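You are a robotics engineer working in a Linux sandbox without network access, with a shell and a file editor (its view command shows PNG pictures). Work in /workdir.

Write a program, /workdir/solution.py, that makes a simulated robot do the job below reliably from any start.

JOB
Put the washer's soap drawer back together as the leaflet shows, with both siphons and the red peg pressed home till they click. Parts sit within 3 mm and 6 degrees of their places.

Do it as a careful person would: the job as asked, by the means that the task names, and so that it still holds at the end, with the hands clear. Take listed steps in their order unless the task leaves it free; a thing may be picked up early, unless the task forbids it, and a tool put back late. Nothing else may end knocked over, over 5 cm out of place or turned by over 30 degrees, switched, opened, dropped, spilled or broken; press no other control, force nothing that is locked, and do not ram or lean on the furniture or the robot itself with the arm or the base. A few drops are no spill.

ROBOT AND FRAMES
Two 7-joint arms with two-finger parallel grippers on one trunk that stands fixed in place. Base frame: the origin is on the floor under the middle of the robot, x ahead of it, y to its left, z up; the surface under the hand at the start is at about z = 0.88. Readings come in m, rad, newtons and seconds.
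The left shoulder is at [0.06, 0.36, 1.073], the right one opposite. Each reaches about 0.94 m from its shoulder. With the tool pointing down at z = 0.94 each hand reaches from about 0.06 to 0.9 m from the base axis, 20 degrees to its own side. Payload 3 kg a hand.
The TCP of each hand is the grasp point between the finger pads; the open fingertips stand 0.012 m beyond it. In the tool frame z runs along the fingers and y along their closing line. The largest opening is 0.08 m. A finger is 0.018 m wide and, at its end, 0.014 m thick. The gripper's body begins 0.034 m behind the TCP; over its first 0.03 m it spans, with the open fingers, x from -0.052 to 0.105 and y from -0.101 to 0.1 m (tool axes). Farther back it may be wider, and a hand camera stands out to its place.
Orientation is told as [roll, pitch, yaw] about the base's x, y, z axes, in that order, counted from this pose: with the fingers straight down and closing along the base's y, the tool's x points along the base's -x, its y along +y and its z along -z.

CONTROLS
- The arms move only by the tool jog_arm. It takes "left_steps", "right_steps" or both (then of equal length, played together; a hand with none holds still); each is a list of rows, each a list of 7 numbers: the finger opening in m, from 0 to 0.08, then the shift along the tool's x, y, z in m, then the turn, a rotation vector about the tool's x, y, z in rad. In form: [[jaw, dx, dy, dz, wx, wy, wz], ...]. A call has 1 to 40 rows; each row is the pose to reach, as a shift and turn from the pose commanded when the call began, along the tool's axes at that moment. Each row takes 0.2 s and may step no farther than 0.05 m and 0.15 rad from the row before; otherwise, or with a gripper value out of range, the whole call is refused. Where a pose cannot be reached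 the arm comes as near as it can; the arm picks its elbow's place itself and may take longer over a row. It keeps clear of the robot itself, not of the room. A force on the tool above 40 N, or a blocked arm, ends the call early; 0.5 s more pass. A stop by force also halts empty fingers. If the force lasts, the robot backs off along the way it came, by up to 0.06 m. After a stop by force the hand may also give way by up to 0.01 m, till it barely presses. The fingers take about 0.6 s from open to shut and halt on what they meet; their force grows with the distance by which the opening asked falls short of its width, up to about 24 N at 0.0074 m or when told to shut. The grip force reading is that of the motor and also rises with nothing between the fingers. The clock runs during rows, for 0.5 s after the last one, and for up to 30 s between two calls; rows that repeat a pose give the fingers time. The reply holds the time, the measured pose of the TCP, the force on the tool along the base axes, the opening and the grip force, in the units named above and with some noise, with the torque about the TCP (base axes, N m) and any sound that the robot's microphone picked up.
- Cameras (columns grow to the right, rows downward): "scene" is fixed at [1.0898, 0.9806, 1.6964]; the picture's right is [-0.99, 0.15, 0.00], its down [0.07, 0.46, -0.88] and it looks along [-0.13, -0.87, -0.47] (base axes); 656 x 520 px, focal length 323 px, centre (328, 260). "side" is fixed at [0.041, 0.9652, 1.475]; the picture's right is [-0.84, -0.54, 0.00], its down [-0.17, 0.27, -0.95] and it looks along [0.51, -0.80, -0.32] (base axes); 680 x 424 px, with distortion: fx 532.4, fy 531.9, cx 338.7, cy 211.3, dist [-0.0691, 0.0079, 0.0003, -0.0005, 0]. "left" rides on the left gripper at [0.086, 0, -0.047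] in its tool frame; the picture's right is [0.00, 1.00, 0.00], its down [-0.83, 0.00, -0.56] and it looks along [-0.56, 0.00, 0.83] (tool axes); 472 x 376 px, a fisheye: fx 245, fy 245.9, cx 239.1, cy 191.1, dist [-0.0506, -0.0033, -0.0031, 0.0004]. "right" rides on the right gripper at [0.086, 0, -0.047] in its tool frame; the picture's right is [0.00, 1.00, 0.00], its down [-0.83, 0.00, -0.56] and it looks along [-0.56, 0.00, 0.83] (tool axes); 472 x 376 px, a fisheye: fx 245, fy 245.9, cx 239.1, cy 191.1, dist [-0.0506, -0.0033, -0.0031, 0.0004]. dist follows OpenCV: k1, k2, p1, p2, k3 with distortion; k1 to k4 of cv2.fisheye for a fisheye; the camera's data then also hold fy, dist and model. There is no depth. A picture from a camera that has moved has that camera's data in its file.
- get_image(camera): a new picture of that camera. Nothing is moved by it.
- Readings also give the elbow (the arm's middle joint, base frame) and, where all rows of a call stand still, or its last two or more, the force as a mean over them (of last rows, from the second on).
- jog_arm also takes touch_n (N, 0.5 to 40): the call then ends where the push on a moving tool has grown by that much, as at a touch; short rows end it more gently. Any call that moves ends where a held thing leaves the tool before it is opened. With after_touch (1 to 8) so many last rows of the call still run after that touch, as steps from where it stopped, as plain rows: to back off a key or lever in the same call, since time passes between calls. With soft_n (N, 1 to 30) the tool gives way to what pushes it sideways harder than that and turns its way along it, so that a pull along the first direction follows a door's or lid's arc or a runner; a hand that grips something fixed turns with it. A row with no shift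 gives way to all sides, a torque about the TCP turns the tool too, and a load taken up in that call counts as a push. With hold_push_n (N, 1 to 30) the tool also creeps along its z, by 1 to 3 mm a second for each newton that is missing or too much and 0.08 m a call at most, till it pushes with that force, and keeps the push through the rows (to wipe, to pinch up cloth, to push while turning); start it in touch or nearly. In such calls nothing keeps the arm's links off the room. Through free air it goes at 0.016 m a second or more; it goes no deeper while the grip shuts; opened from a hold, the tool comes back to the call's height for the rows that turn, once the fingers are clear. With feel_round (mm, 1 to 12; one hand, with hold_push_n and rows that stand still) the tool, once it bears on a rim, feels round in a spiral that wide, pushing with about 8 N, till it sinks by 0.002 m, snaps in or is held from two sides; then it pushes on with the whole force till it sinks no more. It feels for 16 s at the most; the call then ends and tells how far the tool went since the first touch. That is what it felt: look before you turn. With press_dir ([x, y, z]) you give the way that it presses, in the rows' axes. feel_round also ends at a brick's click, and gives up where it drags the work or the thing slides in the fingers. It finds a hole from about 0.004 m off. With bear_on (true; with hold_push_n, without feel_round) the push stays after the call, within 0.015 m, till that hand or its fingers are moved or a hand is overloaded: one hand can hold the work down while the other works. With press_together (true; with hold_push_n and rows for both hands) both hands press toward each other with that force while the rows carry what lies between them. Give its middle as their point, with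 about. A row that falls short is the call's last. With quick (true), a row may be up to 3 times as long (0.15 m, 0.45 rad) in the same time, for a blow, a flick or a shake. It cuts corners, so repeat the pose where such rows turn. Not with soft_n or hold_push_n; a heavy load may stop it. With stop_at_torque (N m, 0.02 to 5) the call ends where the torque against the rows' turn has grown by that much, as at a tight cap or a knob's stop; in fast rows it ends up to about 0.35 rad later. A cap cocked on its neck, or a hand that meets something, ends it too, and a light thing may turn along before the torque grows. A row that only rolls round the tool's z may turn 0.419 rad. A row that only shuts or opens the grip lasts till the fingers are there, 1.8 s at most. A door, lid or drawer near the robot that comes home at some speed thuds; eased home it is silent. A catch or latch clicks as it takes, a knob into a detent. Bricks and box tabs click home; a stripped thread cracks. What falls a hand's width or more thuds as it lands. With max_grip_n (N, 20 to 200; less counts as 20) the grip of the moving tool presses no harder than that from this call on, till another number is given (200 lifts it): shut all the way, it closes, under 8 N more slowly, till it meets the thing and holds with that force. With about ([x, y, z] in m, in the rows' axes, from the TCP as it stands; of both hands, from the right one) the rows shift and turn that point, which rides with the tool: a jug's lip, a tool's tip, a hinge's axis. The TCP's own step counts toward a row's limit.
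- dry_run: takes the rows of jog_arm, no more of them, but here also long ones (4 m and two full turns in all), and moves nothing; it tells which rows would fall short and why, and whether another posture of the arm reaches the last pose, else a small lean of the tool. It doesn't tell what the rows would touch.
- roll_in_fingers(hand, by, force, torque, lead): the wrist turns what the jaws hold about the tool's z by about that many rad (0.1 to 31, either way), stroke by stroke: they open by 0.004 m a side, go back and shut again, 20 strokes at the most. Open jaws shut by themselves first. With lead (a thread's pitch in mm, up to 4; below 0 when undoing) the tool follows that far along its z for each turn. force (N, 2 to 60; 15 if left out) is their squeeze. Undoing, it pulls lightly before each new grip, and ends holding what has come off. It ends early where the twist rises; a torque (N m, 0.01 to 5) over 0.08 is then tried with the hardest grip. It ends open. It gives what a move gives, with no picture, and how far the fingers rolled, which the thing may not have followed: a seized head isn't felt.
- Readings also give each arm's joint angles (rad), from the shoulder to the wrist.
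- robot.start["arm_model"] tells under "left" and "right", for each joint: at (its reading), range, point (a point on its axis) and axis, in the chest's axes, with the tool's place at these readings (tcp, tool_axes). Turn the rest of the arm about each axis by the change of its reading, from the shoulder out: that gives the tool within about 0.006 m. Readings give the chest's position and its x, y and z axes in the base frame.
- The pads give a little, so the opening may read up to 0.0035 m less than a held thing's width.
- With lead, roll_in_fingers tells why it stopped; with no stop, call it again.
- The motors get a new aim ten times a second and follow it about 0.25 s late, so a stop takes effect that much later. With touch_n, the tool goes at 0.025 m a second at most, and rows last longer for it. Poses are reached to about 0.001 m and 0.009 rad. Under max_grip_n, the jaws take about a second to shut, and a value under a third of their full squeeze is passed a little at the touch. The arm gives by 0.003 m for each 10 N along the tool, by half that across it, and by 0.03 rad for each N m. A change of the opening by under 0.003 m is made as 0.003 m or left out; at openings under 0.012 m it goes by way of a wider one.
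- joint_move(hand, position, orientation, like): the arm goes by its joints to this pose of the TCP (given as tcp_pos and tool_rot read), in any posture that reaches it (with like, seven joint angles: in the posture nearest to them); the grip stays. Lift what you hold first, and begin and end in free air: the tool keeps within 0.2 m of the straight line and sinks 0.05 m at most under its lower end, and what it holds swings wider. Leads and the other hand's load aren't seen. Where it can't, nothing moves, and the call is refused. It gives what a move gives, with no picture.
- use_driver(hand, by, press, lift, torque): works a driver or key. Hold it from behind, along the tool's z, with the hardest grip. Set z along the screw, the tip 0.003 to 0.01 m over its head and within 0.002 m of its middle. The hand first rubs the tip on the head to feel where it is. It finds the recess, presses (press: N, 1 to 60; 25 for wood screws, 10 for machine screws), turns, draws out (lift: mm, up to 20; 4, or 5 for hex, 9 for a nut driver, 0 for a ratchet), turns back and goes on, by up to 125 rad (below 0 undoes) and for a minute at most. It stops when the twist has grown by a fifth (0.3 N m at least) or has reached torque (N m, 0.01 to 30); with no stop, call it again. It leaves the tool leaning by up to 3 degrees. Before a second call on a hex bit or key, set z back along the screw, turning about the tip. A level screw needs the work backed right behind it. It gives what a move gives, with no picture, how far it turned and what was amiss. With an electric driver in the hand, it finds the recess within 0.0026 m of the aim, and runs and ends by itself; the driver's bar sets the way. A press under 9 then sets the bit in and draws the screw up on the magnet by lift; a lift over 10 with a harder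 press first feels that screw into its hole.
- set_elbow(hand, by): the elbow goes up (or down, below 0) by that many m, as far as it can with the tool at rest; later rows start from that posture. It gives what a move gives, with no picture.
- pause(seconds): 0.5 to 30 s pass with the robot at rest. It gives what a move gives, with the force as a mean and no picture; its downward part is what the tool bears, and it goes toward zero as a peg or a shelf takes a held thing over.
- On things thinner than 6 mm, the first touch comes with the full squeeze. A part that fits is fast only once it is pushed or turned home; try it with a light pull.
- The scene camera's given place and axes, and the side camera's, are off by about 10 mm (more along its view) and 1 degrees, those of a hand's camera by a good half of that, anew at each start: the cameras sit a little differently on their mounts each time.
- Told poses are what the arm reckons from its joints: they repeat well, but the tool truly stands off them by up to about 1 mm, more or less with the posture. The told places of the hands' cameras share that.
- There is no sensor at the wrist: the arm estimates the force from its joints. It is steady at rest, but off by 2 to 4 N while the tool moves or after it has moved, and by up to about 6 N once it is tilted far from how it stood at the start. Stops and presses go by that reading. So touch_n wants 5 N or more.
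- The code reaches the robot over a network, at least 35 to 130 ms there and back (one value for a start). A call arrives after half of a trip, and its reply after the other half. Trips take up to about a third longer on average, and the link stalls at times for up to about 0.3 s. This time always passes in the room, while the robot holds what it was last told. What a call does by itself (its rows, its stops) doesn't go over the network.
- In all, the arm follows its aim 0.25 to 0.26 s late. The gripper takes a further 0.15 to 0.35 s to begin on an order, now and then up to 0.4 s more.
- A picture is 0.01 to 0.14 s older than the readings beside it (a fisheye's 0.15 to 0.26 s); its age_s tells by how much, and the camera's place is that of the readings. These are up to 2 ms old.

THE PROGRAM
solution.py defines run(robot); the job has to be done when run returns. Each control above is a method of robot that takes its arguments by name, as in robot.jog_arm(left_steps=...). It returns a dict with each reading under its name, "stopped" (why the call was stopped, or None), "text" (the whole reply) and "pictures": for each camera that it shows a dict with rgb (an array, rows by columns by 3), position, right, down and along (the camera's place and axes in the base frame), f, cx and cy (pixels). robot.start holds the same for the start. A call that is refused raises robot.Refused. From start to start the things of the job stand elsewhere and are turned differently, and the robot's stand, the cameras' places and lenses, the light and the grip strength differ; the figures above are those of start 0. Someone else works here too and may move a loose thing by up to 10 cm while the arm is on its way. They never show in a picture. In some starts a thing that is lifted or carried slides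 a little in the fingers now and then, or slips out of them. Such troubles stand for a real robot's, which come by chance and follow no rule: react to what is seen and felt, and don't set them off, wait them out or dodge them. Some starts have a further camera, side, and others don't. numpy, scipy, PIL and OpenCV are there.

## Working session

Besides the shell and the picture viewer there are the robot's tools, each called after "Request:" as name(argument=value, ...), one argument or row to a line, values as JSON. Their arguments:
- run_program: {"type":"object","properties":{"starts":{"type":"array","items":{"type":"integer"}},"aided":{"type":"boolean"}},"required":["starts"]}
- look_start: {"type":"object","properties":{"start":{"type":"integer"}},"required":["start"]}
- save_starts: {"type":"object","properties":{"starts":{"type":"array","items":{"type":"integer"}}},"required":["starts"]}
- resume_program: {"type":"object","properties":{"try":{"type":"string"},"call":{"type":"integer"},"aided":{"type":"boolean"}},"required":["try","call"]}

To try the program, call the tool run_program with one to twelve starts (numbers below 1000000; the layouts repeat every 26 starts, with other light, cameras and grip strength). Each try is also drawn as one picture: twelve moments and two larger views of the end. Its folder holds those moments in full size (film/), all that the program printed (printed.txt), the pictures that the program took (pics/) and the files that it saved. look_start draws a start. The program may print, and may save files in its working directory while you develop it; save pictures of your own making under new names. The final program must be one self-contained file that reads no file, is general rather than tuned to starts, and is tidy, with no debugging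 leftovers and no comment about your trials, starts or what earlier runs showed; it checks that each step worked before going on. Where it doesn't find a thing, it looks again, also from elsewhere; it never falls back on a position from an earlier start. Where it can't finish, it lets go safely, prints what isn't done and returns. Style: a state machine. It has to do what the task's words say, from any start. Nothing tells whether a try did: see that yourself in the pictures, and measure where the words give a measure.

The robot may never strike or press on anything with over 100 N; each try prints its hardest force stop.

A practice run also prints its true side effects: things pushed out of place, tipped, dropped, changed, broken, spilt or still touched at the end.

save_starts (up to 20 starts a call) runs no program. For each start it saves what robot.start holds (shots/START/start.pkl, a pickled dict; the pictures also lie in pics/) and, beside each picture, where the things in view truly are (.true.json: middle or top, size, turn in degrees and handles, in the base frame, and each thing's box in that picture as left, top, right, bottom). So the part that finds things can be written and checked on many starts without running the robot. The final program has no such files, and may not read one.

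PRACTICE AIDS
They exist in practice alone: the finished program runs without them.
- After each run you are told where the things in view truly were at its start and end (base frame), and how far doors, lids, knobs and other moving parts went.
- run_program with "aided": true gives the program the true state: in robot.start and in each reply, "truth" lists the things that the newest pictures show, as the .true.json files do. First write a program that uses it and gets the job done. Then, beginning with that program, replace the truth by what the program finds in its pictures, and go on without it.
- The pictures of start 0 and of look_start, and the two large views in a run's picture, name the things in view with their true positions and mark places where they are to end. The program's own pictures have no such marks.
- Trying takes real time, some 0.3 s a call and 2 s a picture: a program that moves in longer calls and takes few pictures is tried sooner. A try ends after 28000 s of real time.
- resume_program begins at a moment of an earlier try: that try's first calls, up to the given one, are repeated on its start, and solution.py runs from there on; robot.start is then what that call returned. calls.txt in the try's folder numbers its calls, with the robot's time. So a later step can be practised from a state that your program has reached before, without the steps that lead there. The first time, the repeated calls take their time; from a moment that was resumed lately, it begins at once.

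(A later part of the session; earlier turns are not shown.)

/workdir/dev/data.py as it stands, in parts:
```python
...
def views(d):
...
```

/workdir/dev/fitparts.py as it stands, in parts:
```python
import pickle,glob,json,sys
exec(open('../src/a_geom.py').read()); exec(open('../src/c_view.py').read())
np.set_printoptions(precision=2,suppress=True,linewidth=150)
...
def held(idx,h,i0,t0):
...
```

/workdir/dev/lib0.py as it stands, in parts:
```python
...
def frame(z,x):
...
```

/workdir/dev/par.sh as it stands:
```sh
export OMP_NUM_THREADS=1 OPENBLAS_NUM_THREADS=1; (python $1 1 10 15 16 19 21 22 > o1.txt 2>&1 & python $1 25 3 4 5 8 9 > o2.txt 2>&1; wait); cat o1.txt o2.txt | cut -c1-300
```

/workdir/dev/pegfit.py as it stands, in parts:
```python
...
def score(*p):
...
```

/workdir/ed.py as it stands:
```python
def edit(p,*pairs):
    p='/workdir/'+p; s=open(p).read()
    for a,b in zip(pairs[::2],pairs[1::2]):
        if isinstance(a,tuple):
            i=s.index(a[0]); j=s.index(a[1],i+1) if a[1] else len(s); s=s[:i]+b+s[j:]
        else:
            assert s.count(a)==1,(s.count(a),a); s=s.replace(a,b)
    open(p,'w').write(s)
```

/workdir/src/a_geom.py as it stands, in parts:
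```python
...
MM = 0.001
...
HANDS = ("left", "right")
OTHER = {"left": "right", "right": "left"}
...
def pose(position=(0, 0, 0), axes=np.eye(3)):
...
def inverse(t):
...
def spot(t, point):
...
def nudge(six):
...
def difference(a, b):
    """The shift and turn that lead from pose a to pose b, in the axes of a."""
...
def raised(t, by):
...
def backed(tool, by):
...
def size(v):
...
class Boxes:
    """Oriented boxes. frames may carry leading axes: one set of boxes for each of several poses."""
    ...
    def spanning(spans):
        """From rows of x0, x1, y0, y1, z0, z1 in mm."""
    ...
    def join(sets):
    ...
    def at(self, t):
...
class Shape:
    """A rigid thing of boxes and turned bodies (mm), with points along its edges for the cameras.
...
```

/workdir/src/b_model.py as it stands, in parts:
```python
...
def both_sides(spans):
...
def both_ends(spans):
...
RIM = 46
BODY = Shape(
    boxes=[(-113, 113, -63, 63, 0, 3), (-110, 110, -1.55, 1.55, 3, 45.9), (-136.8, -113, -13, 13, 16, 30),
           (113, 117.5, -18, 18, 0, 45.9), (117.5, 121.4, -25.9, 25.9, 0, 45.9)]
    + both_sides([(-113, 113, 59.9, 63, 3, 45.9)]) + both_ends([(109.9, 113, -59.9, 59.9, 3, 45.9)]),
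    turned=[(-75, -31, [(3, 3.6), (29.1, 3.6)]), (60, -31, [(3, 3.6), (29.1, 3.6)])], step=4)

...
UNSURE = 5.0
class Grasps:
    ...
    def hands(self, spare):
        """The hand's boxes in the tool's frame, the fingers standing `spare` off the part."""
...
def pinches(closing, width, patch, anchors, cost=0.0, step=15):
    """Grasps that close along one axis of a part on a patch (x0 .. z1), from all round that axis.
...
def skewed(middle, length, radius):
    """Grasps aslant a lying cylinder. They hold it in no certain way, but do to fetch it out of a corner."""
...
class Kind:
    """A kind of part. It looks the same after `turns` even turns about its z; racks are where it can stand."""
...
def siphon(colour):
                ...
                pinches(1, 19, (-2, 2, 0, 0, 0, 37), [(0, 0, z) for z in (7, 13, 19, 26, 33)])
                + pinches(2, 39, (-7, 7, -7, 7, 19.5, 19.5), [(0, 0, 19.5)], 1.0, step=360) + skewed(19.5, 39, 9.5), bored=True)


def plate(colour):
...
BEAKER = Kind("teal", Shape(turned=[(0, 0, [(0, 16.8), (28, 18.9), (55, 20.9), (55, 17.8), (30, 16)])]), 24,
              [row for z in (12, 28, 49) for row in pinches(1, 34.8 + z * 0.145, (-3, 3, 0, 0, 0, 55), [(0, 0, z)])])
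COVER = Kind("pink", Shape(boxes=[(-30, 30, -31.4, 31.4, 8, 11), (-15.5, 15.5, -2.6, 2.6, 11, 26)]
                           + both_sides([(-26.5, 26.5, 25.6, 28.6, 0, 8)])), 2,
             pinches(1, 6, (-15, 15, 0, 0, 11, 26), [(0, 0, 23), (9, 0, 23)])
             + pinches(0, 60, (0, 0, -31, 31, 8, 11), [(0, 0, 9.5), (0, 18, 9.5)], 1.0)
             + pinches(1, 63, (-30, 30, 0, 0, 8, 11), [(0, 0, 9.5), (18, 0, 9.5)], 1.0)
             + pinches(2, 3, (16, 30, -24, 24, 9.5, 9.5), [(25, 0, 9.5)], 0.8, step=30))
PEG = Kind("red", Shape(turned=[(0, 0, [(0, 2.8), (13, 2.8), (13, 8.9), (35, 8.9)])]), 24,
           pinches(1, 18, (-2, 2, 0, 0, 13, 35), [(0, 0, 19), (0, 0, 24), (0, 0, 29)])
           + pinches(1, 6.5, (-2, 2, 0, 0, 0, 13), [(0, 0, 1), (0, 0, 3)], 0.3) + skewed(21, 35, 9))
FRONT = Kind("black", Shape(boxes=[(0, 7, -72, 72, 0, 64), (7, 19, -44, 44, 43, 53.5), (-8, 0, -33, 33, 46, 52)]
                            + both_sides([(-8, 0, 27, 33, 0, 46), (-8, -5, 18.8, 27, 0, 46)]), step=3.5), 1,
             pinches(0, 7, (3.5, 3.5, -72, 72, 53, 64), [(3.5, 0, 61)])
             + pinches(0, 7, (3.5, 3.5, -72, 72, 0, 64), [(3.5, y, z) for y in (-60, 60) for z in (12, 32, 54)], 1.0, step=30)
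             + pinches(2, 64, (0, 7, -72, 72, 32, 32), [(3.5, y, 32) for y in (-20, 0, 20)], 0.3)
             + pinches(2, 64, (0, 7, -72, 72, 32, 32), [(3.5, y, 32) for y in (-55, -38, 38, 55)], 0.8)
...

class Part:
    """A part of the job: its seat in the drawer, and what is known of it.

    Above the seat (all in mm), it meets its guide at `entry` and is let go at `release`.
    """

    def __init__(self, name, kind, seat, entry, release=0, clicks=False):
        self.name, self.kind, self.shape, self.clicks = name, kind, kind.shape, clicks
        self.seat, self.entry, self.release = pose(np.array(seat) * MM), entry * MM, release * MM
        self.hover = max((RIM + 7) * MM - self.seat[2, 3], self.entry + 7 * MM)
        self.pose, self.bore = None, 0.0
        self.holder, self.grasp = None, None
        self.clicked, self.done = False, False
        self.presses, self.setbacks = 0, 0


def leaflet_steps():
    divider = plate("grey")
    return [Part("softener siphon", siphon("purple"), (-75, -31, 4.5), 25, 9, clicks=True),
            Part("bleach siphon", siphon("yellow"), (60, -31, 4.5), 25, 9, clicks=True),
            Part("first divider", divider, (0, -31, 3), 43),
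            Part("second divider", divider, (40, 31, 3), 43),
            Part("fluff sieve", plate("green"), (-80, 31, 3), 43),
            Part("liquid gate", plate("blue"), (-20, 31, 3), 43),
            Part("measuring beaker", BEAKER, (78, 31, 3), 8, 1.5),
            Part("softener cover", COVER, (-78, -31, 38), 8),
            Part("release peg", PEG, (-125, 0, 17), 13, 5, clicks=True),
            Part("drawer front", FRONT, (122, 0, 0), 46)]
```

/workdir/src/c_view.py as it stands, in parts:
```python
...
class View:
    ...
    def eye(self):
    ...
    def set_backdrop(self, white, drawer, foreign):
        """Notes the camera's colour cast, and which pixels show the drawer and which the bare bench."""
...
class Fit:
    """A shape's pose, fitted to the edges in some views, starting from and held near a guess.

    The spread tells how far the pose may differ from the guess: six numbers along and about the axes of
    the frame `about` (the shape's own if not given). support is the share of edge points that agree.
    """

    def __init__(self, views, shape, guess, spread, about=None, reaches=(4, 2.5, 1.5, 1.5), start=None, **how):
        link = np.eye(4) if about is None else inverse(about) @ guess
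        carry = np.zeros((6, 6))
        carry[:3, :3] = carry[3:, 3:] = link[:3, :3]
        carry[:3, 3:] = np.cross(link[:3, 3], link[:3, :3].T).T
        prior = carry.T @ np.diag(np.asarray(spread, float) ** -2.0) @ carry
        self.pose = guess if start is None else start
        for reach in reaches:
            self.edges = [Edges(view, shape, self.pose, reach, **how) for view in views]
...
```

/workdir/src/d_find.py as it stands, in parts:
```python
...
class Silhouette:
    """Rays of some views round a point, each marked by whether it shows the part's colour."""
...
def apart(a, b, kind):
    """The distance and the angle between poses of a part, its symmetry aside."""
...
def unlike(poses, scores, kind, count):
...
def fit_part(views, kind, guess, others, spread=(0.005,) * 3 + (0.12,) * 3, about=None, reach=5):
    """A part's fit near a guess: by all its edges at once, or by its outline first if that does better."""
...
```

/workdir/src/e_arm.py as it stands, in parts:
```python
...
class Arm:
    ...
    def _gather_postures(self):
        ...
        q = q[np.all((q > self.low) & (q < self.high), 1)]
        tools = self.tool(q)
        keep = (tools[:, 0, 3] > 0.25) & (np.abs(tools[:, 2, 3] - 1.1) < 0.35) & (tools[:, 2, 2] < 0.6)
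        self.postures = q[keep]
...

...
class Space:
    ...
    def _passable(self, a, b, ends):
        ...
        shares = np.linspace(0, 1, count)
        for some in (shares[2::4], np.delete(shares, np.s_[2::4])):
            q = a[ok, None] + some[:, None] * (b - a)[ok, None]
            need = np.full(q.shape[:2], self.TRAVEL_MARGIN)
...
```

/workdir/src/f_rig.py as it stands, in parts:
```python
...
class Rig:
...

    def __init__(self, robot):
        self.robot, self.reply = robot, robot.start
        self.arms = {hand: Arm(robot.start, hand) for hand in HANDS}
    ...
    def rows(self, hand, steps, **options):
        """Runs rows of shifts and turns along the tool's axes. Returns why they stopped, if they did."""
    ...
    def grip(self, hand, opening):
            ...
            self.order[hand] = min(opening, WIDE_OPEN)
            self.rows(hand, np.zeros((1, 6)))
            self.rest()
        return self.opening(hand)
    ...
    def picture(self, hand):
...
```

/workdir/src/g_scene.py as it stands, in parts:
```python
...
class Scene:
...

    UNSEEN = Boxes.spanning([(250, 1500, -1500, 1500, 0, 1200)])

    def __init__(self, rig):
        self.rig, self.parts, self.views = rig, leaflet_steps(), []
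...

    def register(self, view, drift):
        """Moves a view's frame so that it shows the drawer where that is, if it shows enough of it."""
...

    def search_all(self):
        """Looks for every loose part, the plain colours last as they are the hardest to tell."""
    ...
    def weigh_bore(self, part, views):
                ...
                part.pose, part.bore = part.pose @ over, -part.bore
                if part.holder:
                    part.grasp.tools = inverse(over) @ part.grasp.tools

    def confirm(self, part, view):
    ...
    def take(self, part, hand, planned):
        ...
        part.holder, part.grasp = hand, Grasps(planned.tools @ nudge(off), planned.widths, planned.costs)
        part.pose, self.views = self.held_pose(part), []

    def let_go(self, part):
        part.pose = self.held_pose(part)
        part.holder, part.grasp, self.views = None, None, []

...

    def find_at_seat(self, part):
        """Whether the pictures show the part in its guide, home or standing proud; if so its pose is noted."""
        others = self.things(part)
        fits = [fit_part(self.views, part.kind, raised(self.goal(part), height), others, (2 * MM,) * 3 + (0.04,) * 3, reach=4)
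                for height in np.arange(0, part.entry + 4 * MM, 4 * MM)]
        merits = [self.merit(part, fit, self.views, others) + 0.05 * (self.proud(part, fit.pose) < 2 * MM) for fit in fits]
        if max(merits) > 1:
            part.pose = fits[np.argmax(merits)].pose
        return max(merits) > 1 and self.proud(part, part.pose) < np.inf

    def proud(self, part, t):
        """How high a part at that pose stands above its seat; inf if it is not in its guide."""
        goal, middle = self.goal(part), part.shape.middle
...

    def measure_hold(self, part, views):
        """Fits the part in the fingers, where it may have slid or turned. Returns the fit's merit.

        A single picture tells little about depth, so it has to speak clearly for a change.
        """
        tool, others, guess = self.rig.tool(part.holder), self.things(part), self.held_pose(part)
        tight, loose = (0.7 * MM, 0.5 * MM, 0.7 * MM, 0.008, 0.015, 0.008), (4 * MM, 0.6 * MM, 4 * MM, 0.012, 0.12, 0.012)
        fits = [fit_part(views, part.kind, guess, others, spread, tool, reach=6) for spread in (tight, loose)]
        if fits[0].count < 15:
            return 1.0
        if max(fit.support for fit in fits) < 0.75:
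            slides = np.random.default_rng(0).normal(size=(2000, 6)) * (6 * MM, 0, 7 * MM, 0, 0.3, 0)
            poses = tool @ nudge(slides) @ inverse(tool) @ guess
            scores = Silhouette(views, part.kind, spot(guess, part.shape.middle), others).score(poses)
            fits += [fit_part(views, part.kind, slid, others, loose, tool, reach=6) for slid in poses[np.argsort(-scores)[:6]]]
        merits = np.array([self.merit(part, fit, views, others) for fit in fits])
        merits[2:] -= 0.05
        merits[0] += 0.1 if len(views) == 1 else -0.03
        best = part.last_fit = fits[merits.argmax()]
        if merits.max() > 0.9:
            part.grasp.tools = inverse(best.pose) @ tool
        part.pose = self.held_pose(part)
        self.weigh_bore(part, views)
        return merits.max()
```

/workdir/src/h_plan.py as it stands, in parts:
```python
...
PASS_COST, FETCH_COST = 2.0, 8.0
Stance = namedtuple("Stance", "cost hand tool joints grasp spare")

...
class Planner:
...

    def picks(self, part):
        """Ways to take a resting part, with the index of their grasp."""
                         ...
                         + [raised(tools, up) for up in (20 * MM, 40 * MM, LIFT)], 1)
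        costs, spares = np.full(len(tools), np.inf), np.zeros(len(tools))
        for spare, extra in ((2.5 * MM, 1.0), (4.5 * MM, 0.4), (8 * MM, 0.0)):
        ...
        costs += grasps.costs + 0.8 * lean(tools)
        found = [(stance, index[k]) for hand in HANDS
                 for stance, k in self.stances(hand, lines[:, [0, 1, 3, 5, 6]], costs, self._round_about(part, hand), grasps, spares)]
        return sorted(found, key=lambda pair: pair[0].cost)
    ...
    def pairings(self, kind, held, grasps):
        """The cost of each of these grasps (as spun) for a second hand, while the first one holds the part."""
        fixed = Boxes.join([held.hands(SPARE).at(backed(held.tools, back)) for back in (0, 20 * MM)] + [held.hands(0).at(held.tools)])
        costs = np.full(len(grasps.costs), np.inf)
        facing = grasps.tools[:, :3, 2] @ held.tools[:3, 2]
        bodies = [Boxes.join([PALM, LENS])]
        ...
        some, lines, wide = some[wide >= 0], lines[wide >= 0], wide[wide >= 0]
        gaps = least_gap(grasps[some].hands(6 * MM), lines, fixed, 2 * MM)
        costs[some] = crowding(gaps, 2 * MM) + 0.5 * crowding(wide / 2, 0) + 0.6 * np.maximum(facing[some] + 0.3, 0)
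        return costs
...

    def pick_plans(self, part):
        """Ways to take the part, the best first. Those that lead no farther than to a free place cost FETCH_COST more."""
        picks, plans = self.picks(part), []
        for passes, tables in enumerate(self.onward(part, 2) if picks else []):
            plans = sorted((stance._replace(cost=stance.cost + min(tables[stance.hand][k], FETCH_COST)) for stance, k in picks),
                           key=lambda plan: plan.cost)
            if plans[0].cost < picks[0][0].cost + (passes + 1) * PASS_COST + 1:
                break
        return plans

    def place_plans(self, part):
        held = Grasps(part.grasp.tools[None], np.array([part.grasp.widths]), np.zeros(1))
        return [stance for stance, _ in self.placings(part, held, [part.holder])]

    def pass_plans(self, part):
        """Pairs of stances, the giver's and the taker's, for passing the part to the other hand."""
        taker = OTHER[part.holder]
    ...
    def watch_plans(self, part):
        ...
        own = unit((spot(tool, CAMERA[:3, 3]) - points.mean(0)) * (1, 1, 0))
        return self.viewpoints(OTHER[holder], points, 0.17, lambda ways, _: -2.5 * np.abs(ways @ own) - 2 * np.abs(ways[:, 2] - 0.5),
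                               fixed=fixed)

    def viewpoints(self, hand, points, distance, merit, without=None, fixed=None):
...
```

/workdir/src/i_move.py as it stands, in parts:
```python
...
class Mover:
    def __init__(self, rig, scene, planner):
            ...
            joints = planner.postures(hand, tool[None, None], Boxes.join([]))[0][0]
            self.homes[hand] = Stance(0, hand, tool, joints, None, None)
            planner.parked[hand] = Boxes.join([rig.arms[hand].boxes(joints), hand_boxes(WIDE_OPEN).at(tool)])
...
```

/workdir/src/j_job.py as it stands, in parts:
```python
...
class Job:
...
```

View /workdir/v/a.png

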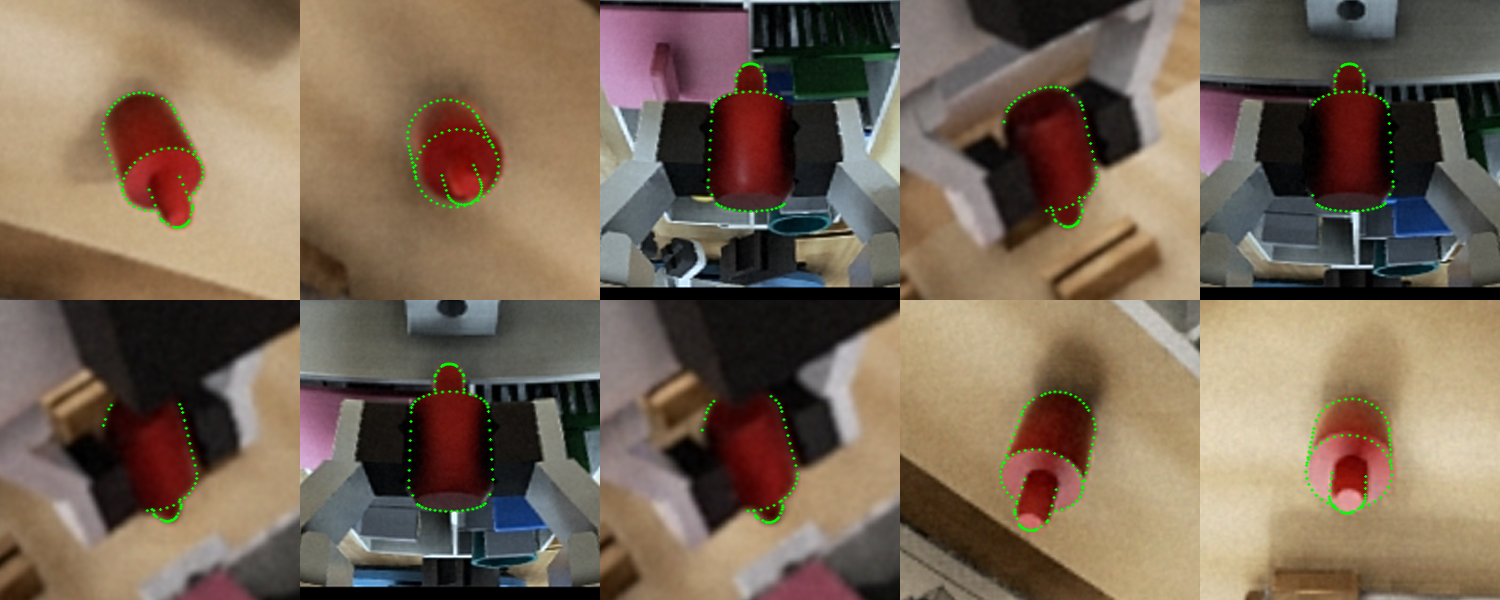

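```bash
cd /workdir && cp -r src dev/src_012 && cat > /tmp/e1.py <<'E'
from ed import edit
edit('src/b_model.py',
'boxes=[(-113, 113, -63, 63, 0, 3), (-110, 110, -1.55, 1.55, 3, 45.9)','boxes=[(-113, 113, -63, 63, 0, 4), (-110, 110, -1.55, 1.55, 4, 45.9)',
'both_sides([(-113, 113, 59.9, 63, 3, 45.9)]) + both_ends([(109.9, 113, -59.9, 59.9, 3, 45.9)])','both_sides([(-113, 113, 59.9, 63, 4, 45.9)]) + both_ends([(109.9, 113, -59.9, 59.9, 4, 45.9)])',
'turned=[(-75, -31, [(3, 3.6), (29.1, 3.6)]), (60, -31, [(3, 3.6), (29.1, 3.6)])]','turned=[(-75, -31, [(4, 3.6), (29.1, 3.6)]), (60, -31, [(4, 3.6), (29.1, 3.6)])]',
"+ pinches(2, 39, (-7, 7, -7, 7, 19.5, 19.5), [(0, 0, 19.5)], 1.0, step=360) + skewed(19.5, 39, 9.5), bored=True)",
"+ pinches(2, 39, (-7, 7, -7, 7, 19.5, 19.5), [(0, 0, 19.5)], 1.0, step=360)\n                + pinches(2, 39, (-8, 8, -8, 8, 19.5, 19.5), [(-8, 0, 19.5), (8, 0, 19.5)], UNSURE, step=360)\n                + skewed(19.5, 39, 9.5), bored=True)",
('PEG = Kind(','FRONT = Kind('),'''PEG = Kind("red", Shape(turned=[(0, 0, [(0, 2.3), (2.5, 3.5), (12, 3.5), (12, 8.9), (31.7, 8.9), (35, 7.3)])]), 24,
           pinches(1, 18, (-2, 2, 0, 0, 12, 32), [(0, 0, 18), (0, 0, 23), (0, 0, 28)])
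           + pinches(1, 7, (-2, 2, 0, 0, 0, 12), [(0, 0, 0.5), (0, 0, 2), (0, 0, 4.5)], 0.3) + skewed(21, 35, 9))
''',
('class Part:',None),'''class Part:
    """A part of the job: its seat in the drawer, and what is known of it.

    Above the seat (all in mm), it meets its guide at `entry` and is let go at `release`; `play` is
    how far it may be off along the drawer's x and y and still go in.
    """

    def __init__(self, name, kind, seat, entry, play, release=0, clicks=False):
        self.name, self.kind, self.shape, self.clicks = name, kind, kind.shape, clicks
        self.seat, self.entry, self.release = pose(np.array(seat) * MM), entry * MM, release * MM
        self.hover = max((RIM + 7) * MM - self.seat[2, 3], self.entry + 7 * MM)
        grid = np.array([(x * play[0], y * play[1], 0) for x in range(-2, 3) for y in range(-2, 3)]) * 1.6 * MM
        self.offsets = grid[np.argsort(size(grid))[:11]]
        self.pose, self.bore = None, 0.0
        self.holder, self.grasp, self.known_hold = None, None, None
        self.clicked, self.done = False, False
        self.presses, self.setbacks = 0, 0


def leaflet_steps():
    divider = plate("grey")
    return [Part("softener siphon", siphon("purple"), (-75, -31, 4.5), 25, (1.2, 1.2), 9, clicks=True),
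            Part("bleach siphon", siphon("yellow"), (60, -31, 4.5), 25, (1.2, 1.2), 9, clicks=True),
            Part("first divider", divider, (0, -31, 4), 42, (1.3, 0.65)),
            Part("second divider", divider, (40, 31, 4), 42, (1.3, 0.65)),
            Part("fluff sieve", plate("green"), (-80, 31, 4), 42, (1.3, 0.65)),
            Part("liquid gate", plate("blue"), (-20, 31, 4), 42, (1.3, 0.65)),
            Part("measuring beaker", BEAKER, (78, 31, 4), 7, (0.8, 0.8)),
            Part("softener cover", COVER, (-78, -31, 38), 8, (1.0, 0.6)),
            Part("release peg", PEG, (-125, 0, 18.5), 11.5, (0.8, 0.8), 5.5, clicks=True),
            Part("drawer front", FRONT, (122, 0, 0), 46, (0.5, 0.9))]
''')
edit('src/c_view.py',
('''    The spread tells how far''','''        self.pose = guess if start'''),'''    The spread tells how far the pose may differ from the guess: six numbers along and about the axes of
    the frame `about` (the shape's own if not given); play adds to it in the shape's own frame.
    support is the share of edge points that agree.
    """

    def __init__(self, views, shape, guess, spread, about=None, reaches=(4, 2.5, 1.5, 1.5), start=None, play=(0,) * 6, **how):
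        link = np.eye(4) if about is None else inverse(guess) @ about
        carry = np.zeros((6, 6))
        carry[:3, :3] = carry[3:, 3:] = link[:3, :3]
        carry[:3, 3:] = np.cross(link[:3, 3], link[:3, :3].T).T
        prior = np.linalg.inv(carry @ np.diag(np.square(spread)) @ carry.T + np.diag(np.square(play)))
''')
edit('src/e_arm.py',
'''        tools = self.tool(q)
        keep''','''        tools = np.concatenate([self.tool(some) for some in np.array_split(q, 20)])
        keep''',
'''        for some in (shares[2::4], np.delete(shares, np.s_[2::4])):
            q = a[ok, None]''','''        coarse = np.gcd(np.arange(count) + 6, 12)
        for some in (shares[coarse == 12], shares[coarse == 4], shares[coarse % 4 > 0]):
            q = a[ok, None]''')
edit('src/f_rig.py',
"            self.rows(hand, np.zeros((1, 6)))\n","            self.rows(hand, np.zeros((1, 6)), max_grip_n=self.SQUEEZE)\n",
'''    def __init__(self, robot):
        self.robot, self.reply''','''    SQUEEZE = 26

    def __init__(self, robot):
        self.robot, self.reply''')
edit('src/g_scene.py',
'''    UNSEEN = Boxes.spanning([(250, 1500, -1500, 1500, 0, 1200)])
''','''    UNSEEN = Boxes.spanning([(250, 1500, -1500, 1500, 0, 1200)])
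    DRAWER_PLAY = np.array([1.5 * MM, 1.5 * MM, 0, 0, 0, 0.008])
''',
('    def register(self','    def search_all'),'''    def register(self, view, drift, follow=False):
        """Moves a view's frame so that it shows the drawer where that is, if it shows enough of it.

        The drawer has some play in its corner blocks; with follow, part of the mismatch is put down to that.
        """
        loads = [part.shape.solid.at(self.held_pose(part) if part.holder else part.pose)
                 for part in self.parts if part.pose is not None]

        def fitted(x, y):
            return Fit([view], BODY, drift @ self.drawer, [MM] * 3 + [0.003] * 3, view.frame, (3, 2, 1.5),
                       self.drawer @ pose((x, y, 0)), self.DRAWER_PLAY, others=Boxes.join(loads + [self.furniture()]))

        fit = fitted(0, 0)
        if fit.count > 80 and fit.support < 0.8:
            other = max((fitted(x, y) for x, y in itertools.product((-2.2 * MM, 2.2 * MM), repeat=2)), key=lambda f: f.support)
            fit = other if other.support > fit.support + 0.05 else fit
        if fit.count > 80 and fit.support > 0.55:
            if follow and fit.count > 250 and fit.support > 0.65:
                moved = difference(self.drawer, inverse(drift) @ fit.pose) * (1, 1, 0, 0, 0, 1)
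                self.move_drawer(moved * (0.8 if size(moved[:2]) + 0.1 * abs(moved[5]) > 2.2 * MM else 0.3))
            view.frame = self.drawer @ inverse(fit.pose) @ view.frame
        return fit

    def move_drawer(self, by):
        self.drawer = self.drawer @ nudge(by)
        for part in self.parts:
            if part.done:
                part.pose = self.goal(part)

    def look(self, hand, follow=True):
        """A new picture; what it shows of the drawer also tells where the hand truly is."""
        rig, view = self.rig, self.rig.picture(hand)
        self.register(view, rig.drift[hand], follow)
        rig.drift[hand] = view.frame @ inverse(view.told @ rig.mount[hand])
        view.set_backdrop(self.white[hand], self.drawer, self.furniture())
        if not any(part.holder for part in self.parts):
            self.views.append(view)
        return view

''',
'''        part.pose, self.views = self.held_pose(part), []
''','''        part.pose, part.known_hold, self.views = self.held_pose(part), part.grasp.tools, []
''',
'''                if part.holder:
                    part.grasp.tools = inverse(over) @ part.grasp.tools
''','''                if part.holder:
                    part.grasp.tools, part.known_hold = inverse(over) @ part.grasp.tools, inverse(over) @ part.known_hold
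''',
"part.holder, part.grasp, self.views = None, None, []","part.holder, self.views = None, []",
('    def find_at_seat','    def proud'),'''    def find_at_seat(self, part):
        """Whether the pictures show the part in its guide, home or standing proud; if so its pose is noted."""
        others = self.things(part)
        fits = [fit_part(self.views, part.kind, raised(self.goal(part), height), others, (2 * MM,) * 3 + (0.04,) * 3, reach=4)
                for height in np.arange(0, part.entry + 4 * MM, 4 * MM)]
        merits = [max(self.merit(part, fit, self.views, others), (fit.support + 0.42) * (part.kind.colour == "grey"))
                  + 0.05 * (self.proud(part, fit.pose) < 2 * MM) for fit in fits]
        if max(merits) > 1.05:
            part.pose = fits[np.argmax(merits)].pose
        return max(merits) > 1.05 and self.proud(part, part.pose) < np.inf

''',
('    def measure_hold',None),'''    def measure_hold(self, part, views):
        """Fits the part in the fingers, where it may have slid or turned. Returns the fit's merit.

        A single picture tells little about depth, so it has to speak clearly for a change from the known hold.
        """
        tool, others = self.rig.tool(part.holder), self.things(part)
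        guess, alone = tool @ inverse(part.known_hold), len(views) == 1
        tight, loose = (0.7 * MM, 0.5 * MM, 0.7 * MM, 0.008, 0.015, 0.008), (4 * MM, 0.6 * MM, 4 * MM, 0.012, 0.12, 0.012)
        fits = [fit_part(views, part.kind, guess, others, spread, tool, reach=6) for spread in (tight, loose)]
        if fits[0].count < 15:
            return 1.0
        if max(fit.support for fit in fits) < 0.75:
            rng = np.random.default_rng(0)
            slides = rng.normal(size=(3000, 6)) * (6 * MM, 0, 7 * MM, 0, 0.25, 0)
            slides[::2, 4] *= 3.5
            poses = tool @ nudge(slides) @ inverse(tool) @ guess
            scores = Silhouette(views, part.kind, spot(guess, part.shape.middle), others).score(poses)
            scores -= 0.03 * np.abs(slides[:, 4]) * abs(scores.max())
            picks = np.concatenate([np.argsort(-scores)[:4], unlike(poses, scores, part.kind, 3)[1:]])
            fits += [fit_part(views, part.kind, slid, others, loose, tool, reach=6) for slid in poses[picks]]
        merits = np.array([self.merit(part, fit, views, others) - 0.1 * apart(fit.pose, guess, part.kind)[1] for fit in fits])
        merits[2:] -= 0.05
        merits[0] += 0.1 if alone else -0.03
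        if merits.max() > 0.9:
            part.grasp.tools = inverse(fits[merits.argmax()].pose) @ tool
            if not alone:
                part.known_hold = part.grasp.tools
        part.pose = self.held_pose(part)
        if not alone or merits.argmax() == 0:
            self.weigh_bore(part, views)
        return merits.max()
''')
E
python /tmp/e1.py && python - <<'E'
import numpy as np
exec(open('/workdir/dev/data.py').read())
# check the new prior against the old formula
rng=np.random.default_rng(1); g=nudge(rng.normal(size=6)); ab=nudge(rng.normal(size=6)); sp=rng.uniform(.1,1,6)
def carry(link):
    c=np.zeros((6,6)); c[:3,:3]=c[3:,3:]=link[:3,:3]; c[:3,3:]=np.cross(link[:3,3],link[:3,:3].T).T; return c
c=carry(inverse(ab)@g); old=c.T@np.diag(sp**-2)@c; c=carry(inverse(g)@ab); new=np.linalg.inv(c@np.diag(sp**2)@c.T); print(np.abs(old-new).max())
print(len(PEG.grasps.costs),len(siphon('purple').grasps.costs), np.gcd(np.arange(14)+6,12))
E
```

```text
5.329070518200751e-15
428 567 [ 6  1  4  3  2  1 12  1  2  3  4  1  6  1]
```

```bash
cd /workdir && cat > /tmp/e2.py <<'E'
from ed import edit
edit('src/h_plan.py',
'''Stance = namedtuple("Stance", "cost hand tool joints grasp spare")''','''Stance = namedtuple("Stance", "cost hand tool joints grasp spare lift", defaults=(None, None, LIFT))''',
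('    def picks(self','        costs, spares = np.full'),'''    def picks(self, part, approach, lift):
        """Ways to take a resting part, with the index of their grasp."""
        grasps, index = self.spun(part.kind, part.kind.grasps)
        keep = lean(part.pose @ grasps.tools) < 1.02
        grasps, index, things = grasps[keep], index[keep], self.scene.things(part)
        tools = part.pose @ grasps.tools
        lines = np.stack([backed(tools, share * approach) for share in (1, 0.55, 0.22, 0)]
                         + [raised(tools, share * lift) for share in (0.33, 0.67, 1)], 1)
''',
'''        found = [(stance, index[k]) for hand in HANDS
''','''        found = [(stance._replace(lift=lift), index[k]) for hand in HANDS
''',
('        fixed = Boxes.join([held.hands(SPARE)','        costs = np.full(len(grasps.costs), np.inf)\n        facing'),
'''        fixed = Boxes.join([held.hands(SPARE).at(backed(held.tools, back)) for back in (0, 20 * MM)] + [held.hands(0).at(held.tools)])
''',
'''        gaps = least_gap(grasps[some].hands(6 * MM), lines, fixed, 2 * MM)
        costs[some] = crowding(gaps, 2 * MM) + 0.5''','''        gaps = np.minimum(least_gap(grasps[some].hands(6 * MM), lines, fixed, 2.5 * MM),
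                          least_gap(grasps[some].hands(-MM), lines[:, :1], fixed, 2.5 * MM))
        costs[some] = 1.5 * crowding(gaps, 2.5 * MM) + 0.5''',
('    def pick_plans(self','    def place_plans'),'''    def pick_plans(self, part):
        """Ways to take the part, the best first. Those that lead no farther than to a free place cost FETCH_COST more.

        Where the room is tight, a shorter way in and a shorter lift will do.
        """
        picks, plans = self.picks(part, APPROACH, LIFT), []
        if len(picks) < 10 or picks[0][0].cost > UNSURE:
            picks += [(stance._replace(cost=stance.cost + 1), k) for stance, k in self.picks(part, 30 * MM, 20 * MM)]
        for passes, tables in enumerate(self.onward(part, 2) if picks else []):
            plans = sorted((stance._replace(cost=stance.cost + min(tables[stance.hand][k], FETCH_COST)) for stance, k in picks),
                           key=lambda plan: plan.cost)
            if plans[0].cost < min(stance.cost for stance, _ in picks) + (passes + 1) * PASS_COST + 1:
                break
        return plans

''',
'''        return self.viewpoints(OTHER[holder], points, 0.17, lambda ways, _: -2.5 * np.abs(ways @ own) - 2 * np.abs(ways[:, 2] - 0.5),
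                               fixed=fixed)
''','''
        def merit(ways, _):
            return -2.5 * np.abs(ways @ own) - 2 * np.abs(ways[:, 2] - 0.5)

        return (self.viewpoints(OTHER[holder], points, 0.17, merit, fixed=fixed)
                or self.viewpoints(OTHER[holder], points, 0.25, merit, fixed=fixed))
''')
edit('src/i_move.py',"Stance(0, hand, tool, joints, None, None)","Stance(0, hand, tool, joints)")
E
python /tmp/e2.py && cd dev && time bash par.sh t_plan.py
```

```text
1 pur l9.9/12 NOPASS t20 | yel l14.5/15 t15 | gre l0.4/0>0 | gre l0.4/0>0 | gre l0.4/0>0 | blu l0.4/0>0 | tea r4.2/15>15 | pin r1.4/14>15 | red l6.1/1~1.07>0 t17 | bla r1.6/0>0 t73
10 pur l8.8/18~0.98>15 t19 | yel r14.5/31 t14 | gre l0.4/0>0 | gre l0.5/15>15 | gre l0.5/0>0 | blu l0.4/0>0 | tea l4.3/33~0.95>0 t8 | pin r2.5/1>0 | red l6.4/45~0.99>0 t14 | bla r3.4/15>15 t68
15 pur l8.4/2~1.00~0.99>15 t25 | yel r8.8/1 NOPASS t16 | gre l0.4/0>0 | gre l0.5/15>15 | gre l0.5/0>0 | blu l0.4/0>0 | tea r2.8/0>0 | pin r1.3/15>15 | red l6.4/46~1.02>0 t15 | bla r2.3/0>0 t73
16 pur l6.5/11~0.99>15 t28 | yel r11.0/2 NOPASS t25 | gre r0.4/0>0 | gre r0.4/0>0 | gre r0.6/0>0 | blu r0.6/15>15 | tea r7.8/4~1.02~0.96>0 t14 | pin r1.3/15>15 | red r6.6/18~1.04>0 t13 | bla r2.5/15>15 t94
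19 pur l14.3/7 t19 | yel r4.8/1~1.00>30 t23 | gre r0.4/0>0 | gre r0.4/0>0 | gre r0.5/0>0 | blu r0.4/0>0 | tea r2.9/0>0 | pin r2.6/0>0 | red r5.8/2~1.03>0 t14 | bla r1.7/3>0 t71
21 pur l11.2/1 NOPASS t30 | yel r8.1/15 NOPASS t29 | gre r8.3/15 NOPASS | gre r8.2/0 NOPASS | gre r0.4/0>0 | blu r0.7/0>0 | tea l3.2/0>0 | pin l8.8/1 NOPASS | red l7.7/12~1.15>0 t18 | bla l1.5/2>0 t101
22 pur l10.4/1 NOPASS t18 | yel l3.9/45>45 | gre l0.4/0>0 | gre l0.4/0>0 | gre l0.4/0>0 | blu l0.4/0>0 | tea r3.9/15>15 | pin r0.6/0>0 | red l6.1/2~1.07>0 t14 | bla r7.7/53~1.02>15 t60
25 pur l13.6/1 t18 | yel l3.4/1>60 | gre l0.4/0>0 | gre l0.5/0>0 | gre l0.4/0>0 | blu l0.4/0>0 | tea r3.9/15>15 | pin r2.8/1>0 | red l6.0/4~1.01>15 t17 | bla l9.4/90~1.03>0 t64
3 pur l6.5/13~0.97>15 t21 | yel r4.9/2~0.98>15 t22 | gre l0.4/0>0 | gre l0.4/0>0 | gre l0.4/0>0 | blu l0.4/0>0 | tea r2.8/1>0 | pin r0.5/0>0 | red l6.1/3~1.03>0 t17 | bla NOPICK t78
4 pur l9.2/1~0.99~0.98>15 t26 | yel l10.7/17~0.96~1.02>15 t24 | gre l0.4/0>0 | gre l0.5/15>15 | gre l0.5/0>0 | blu l0.4/0>0 | tea r3.0/0>0 | pin r2.1/0>0 | red r6.6/17~1.02>15 t16 | bla r8.8/15~1.05~0.97>0 t8 t89
5 pur l5.6/0~0.99>15 t24 | yel l0.5/16>15 t9 | gre r0.4/0>0 | gre r0.5/0>0 | gre l0.5/0>0 | blu l0.6/15>15 | tea r2.9/0>0 | pin r2.6/30>30 | red r6.5/18~1.02>15 t15 | bla r2.7/15>15 t66
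8 pur l10.8/3 NOPASS t19 | yel NOPICK | gre l0.4/0>0 | gre l0.4/0>0 | gre l0.4/0>0 | blu l0.4/0>0 | tea r2.9/0>0 | pin r1.3/14>15 | red l6.1/3~1.07>0 t16 | bla r3.0/15>15 t57
9 pur r5.5/1~0.97>15 t17 | yel l4.9/3~0.99>15 t18 | gre l0.4/0>0 | gre l0.4/0>0 | gre l0.4/0>0 | blu l0.4/0>0 | tea r2.8/0>0 | pin r2.6/0>0 | red l6.1/1~1.06>0 t16 | bla NOPICK t72
real	9m15.646s
user	14m22.968s
sys	0m26.757s
```

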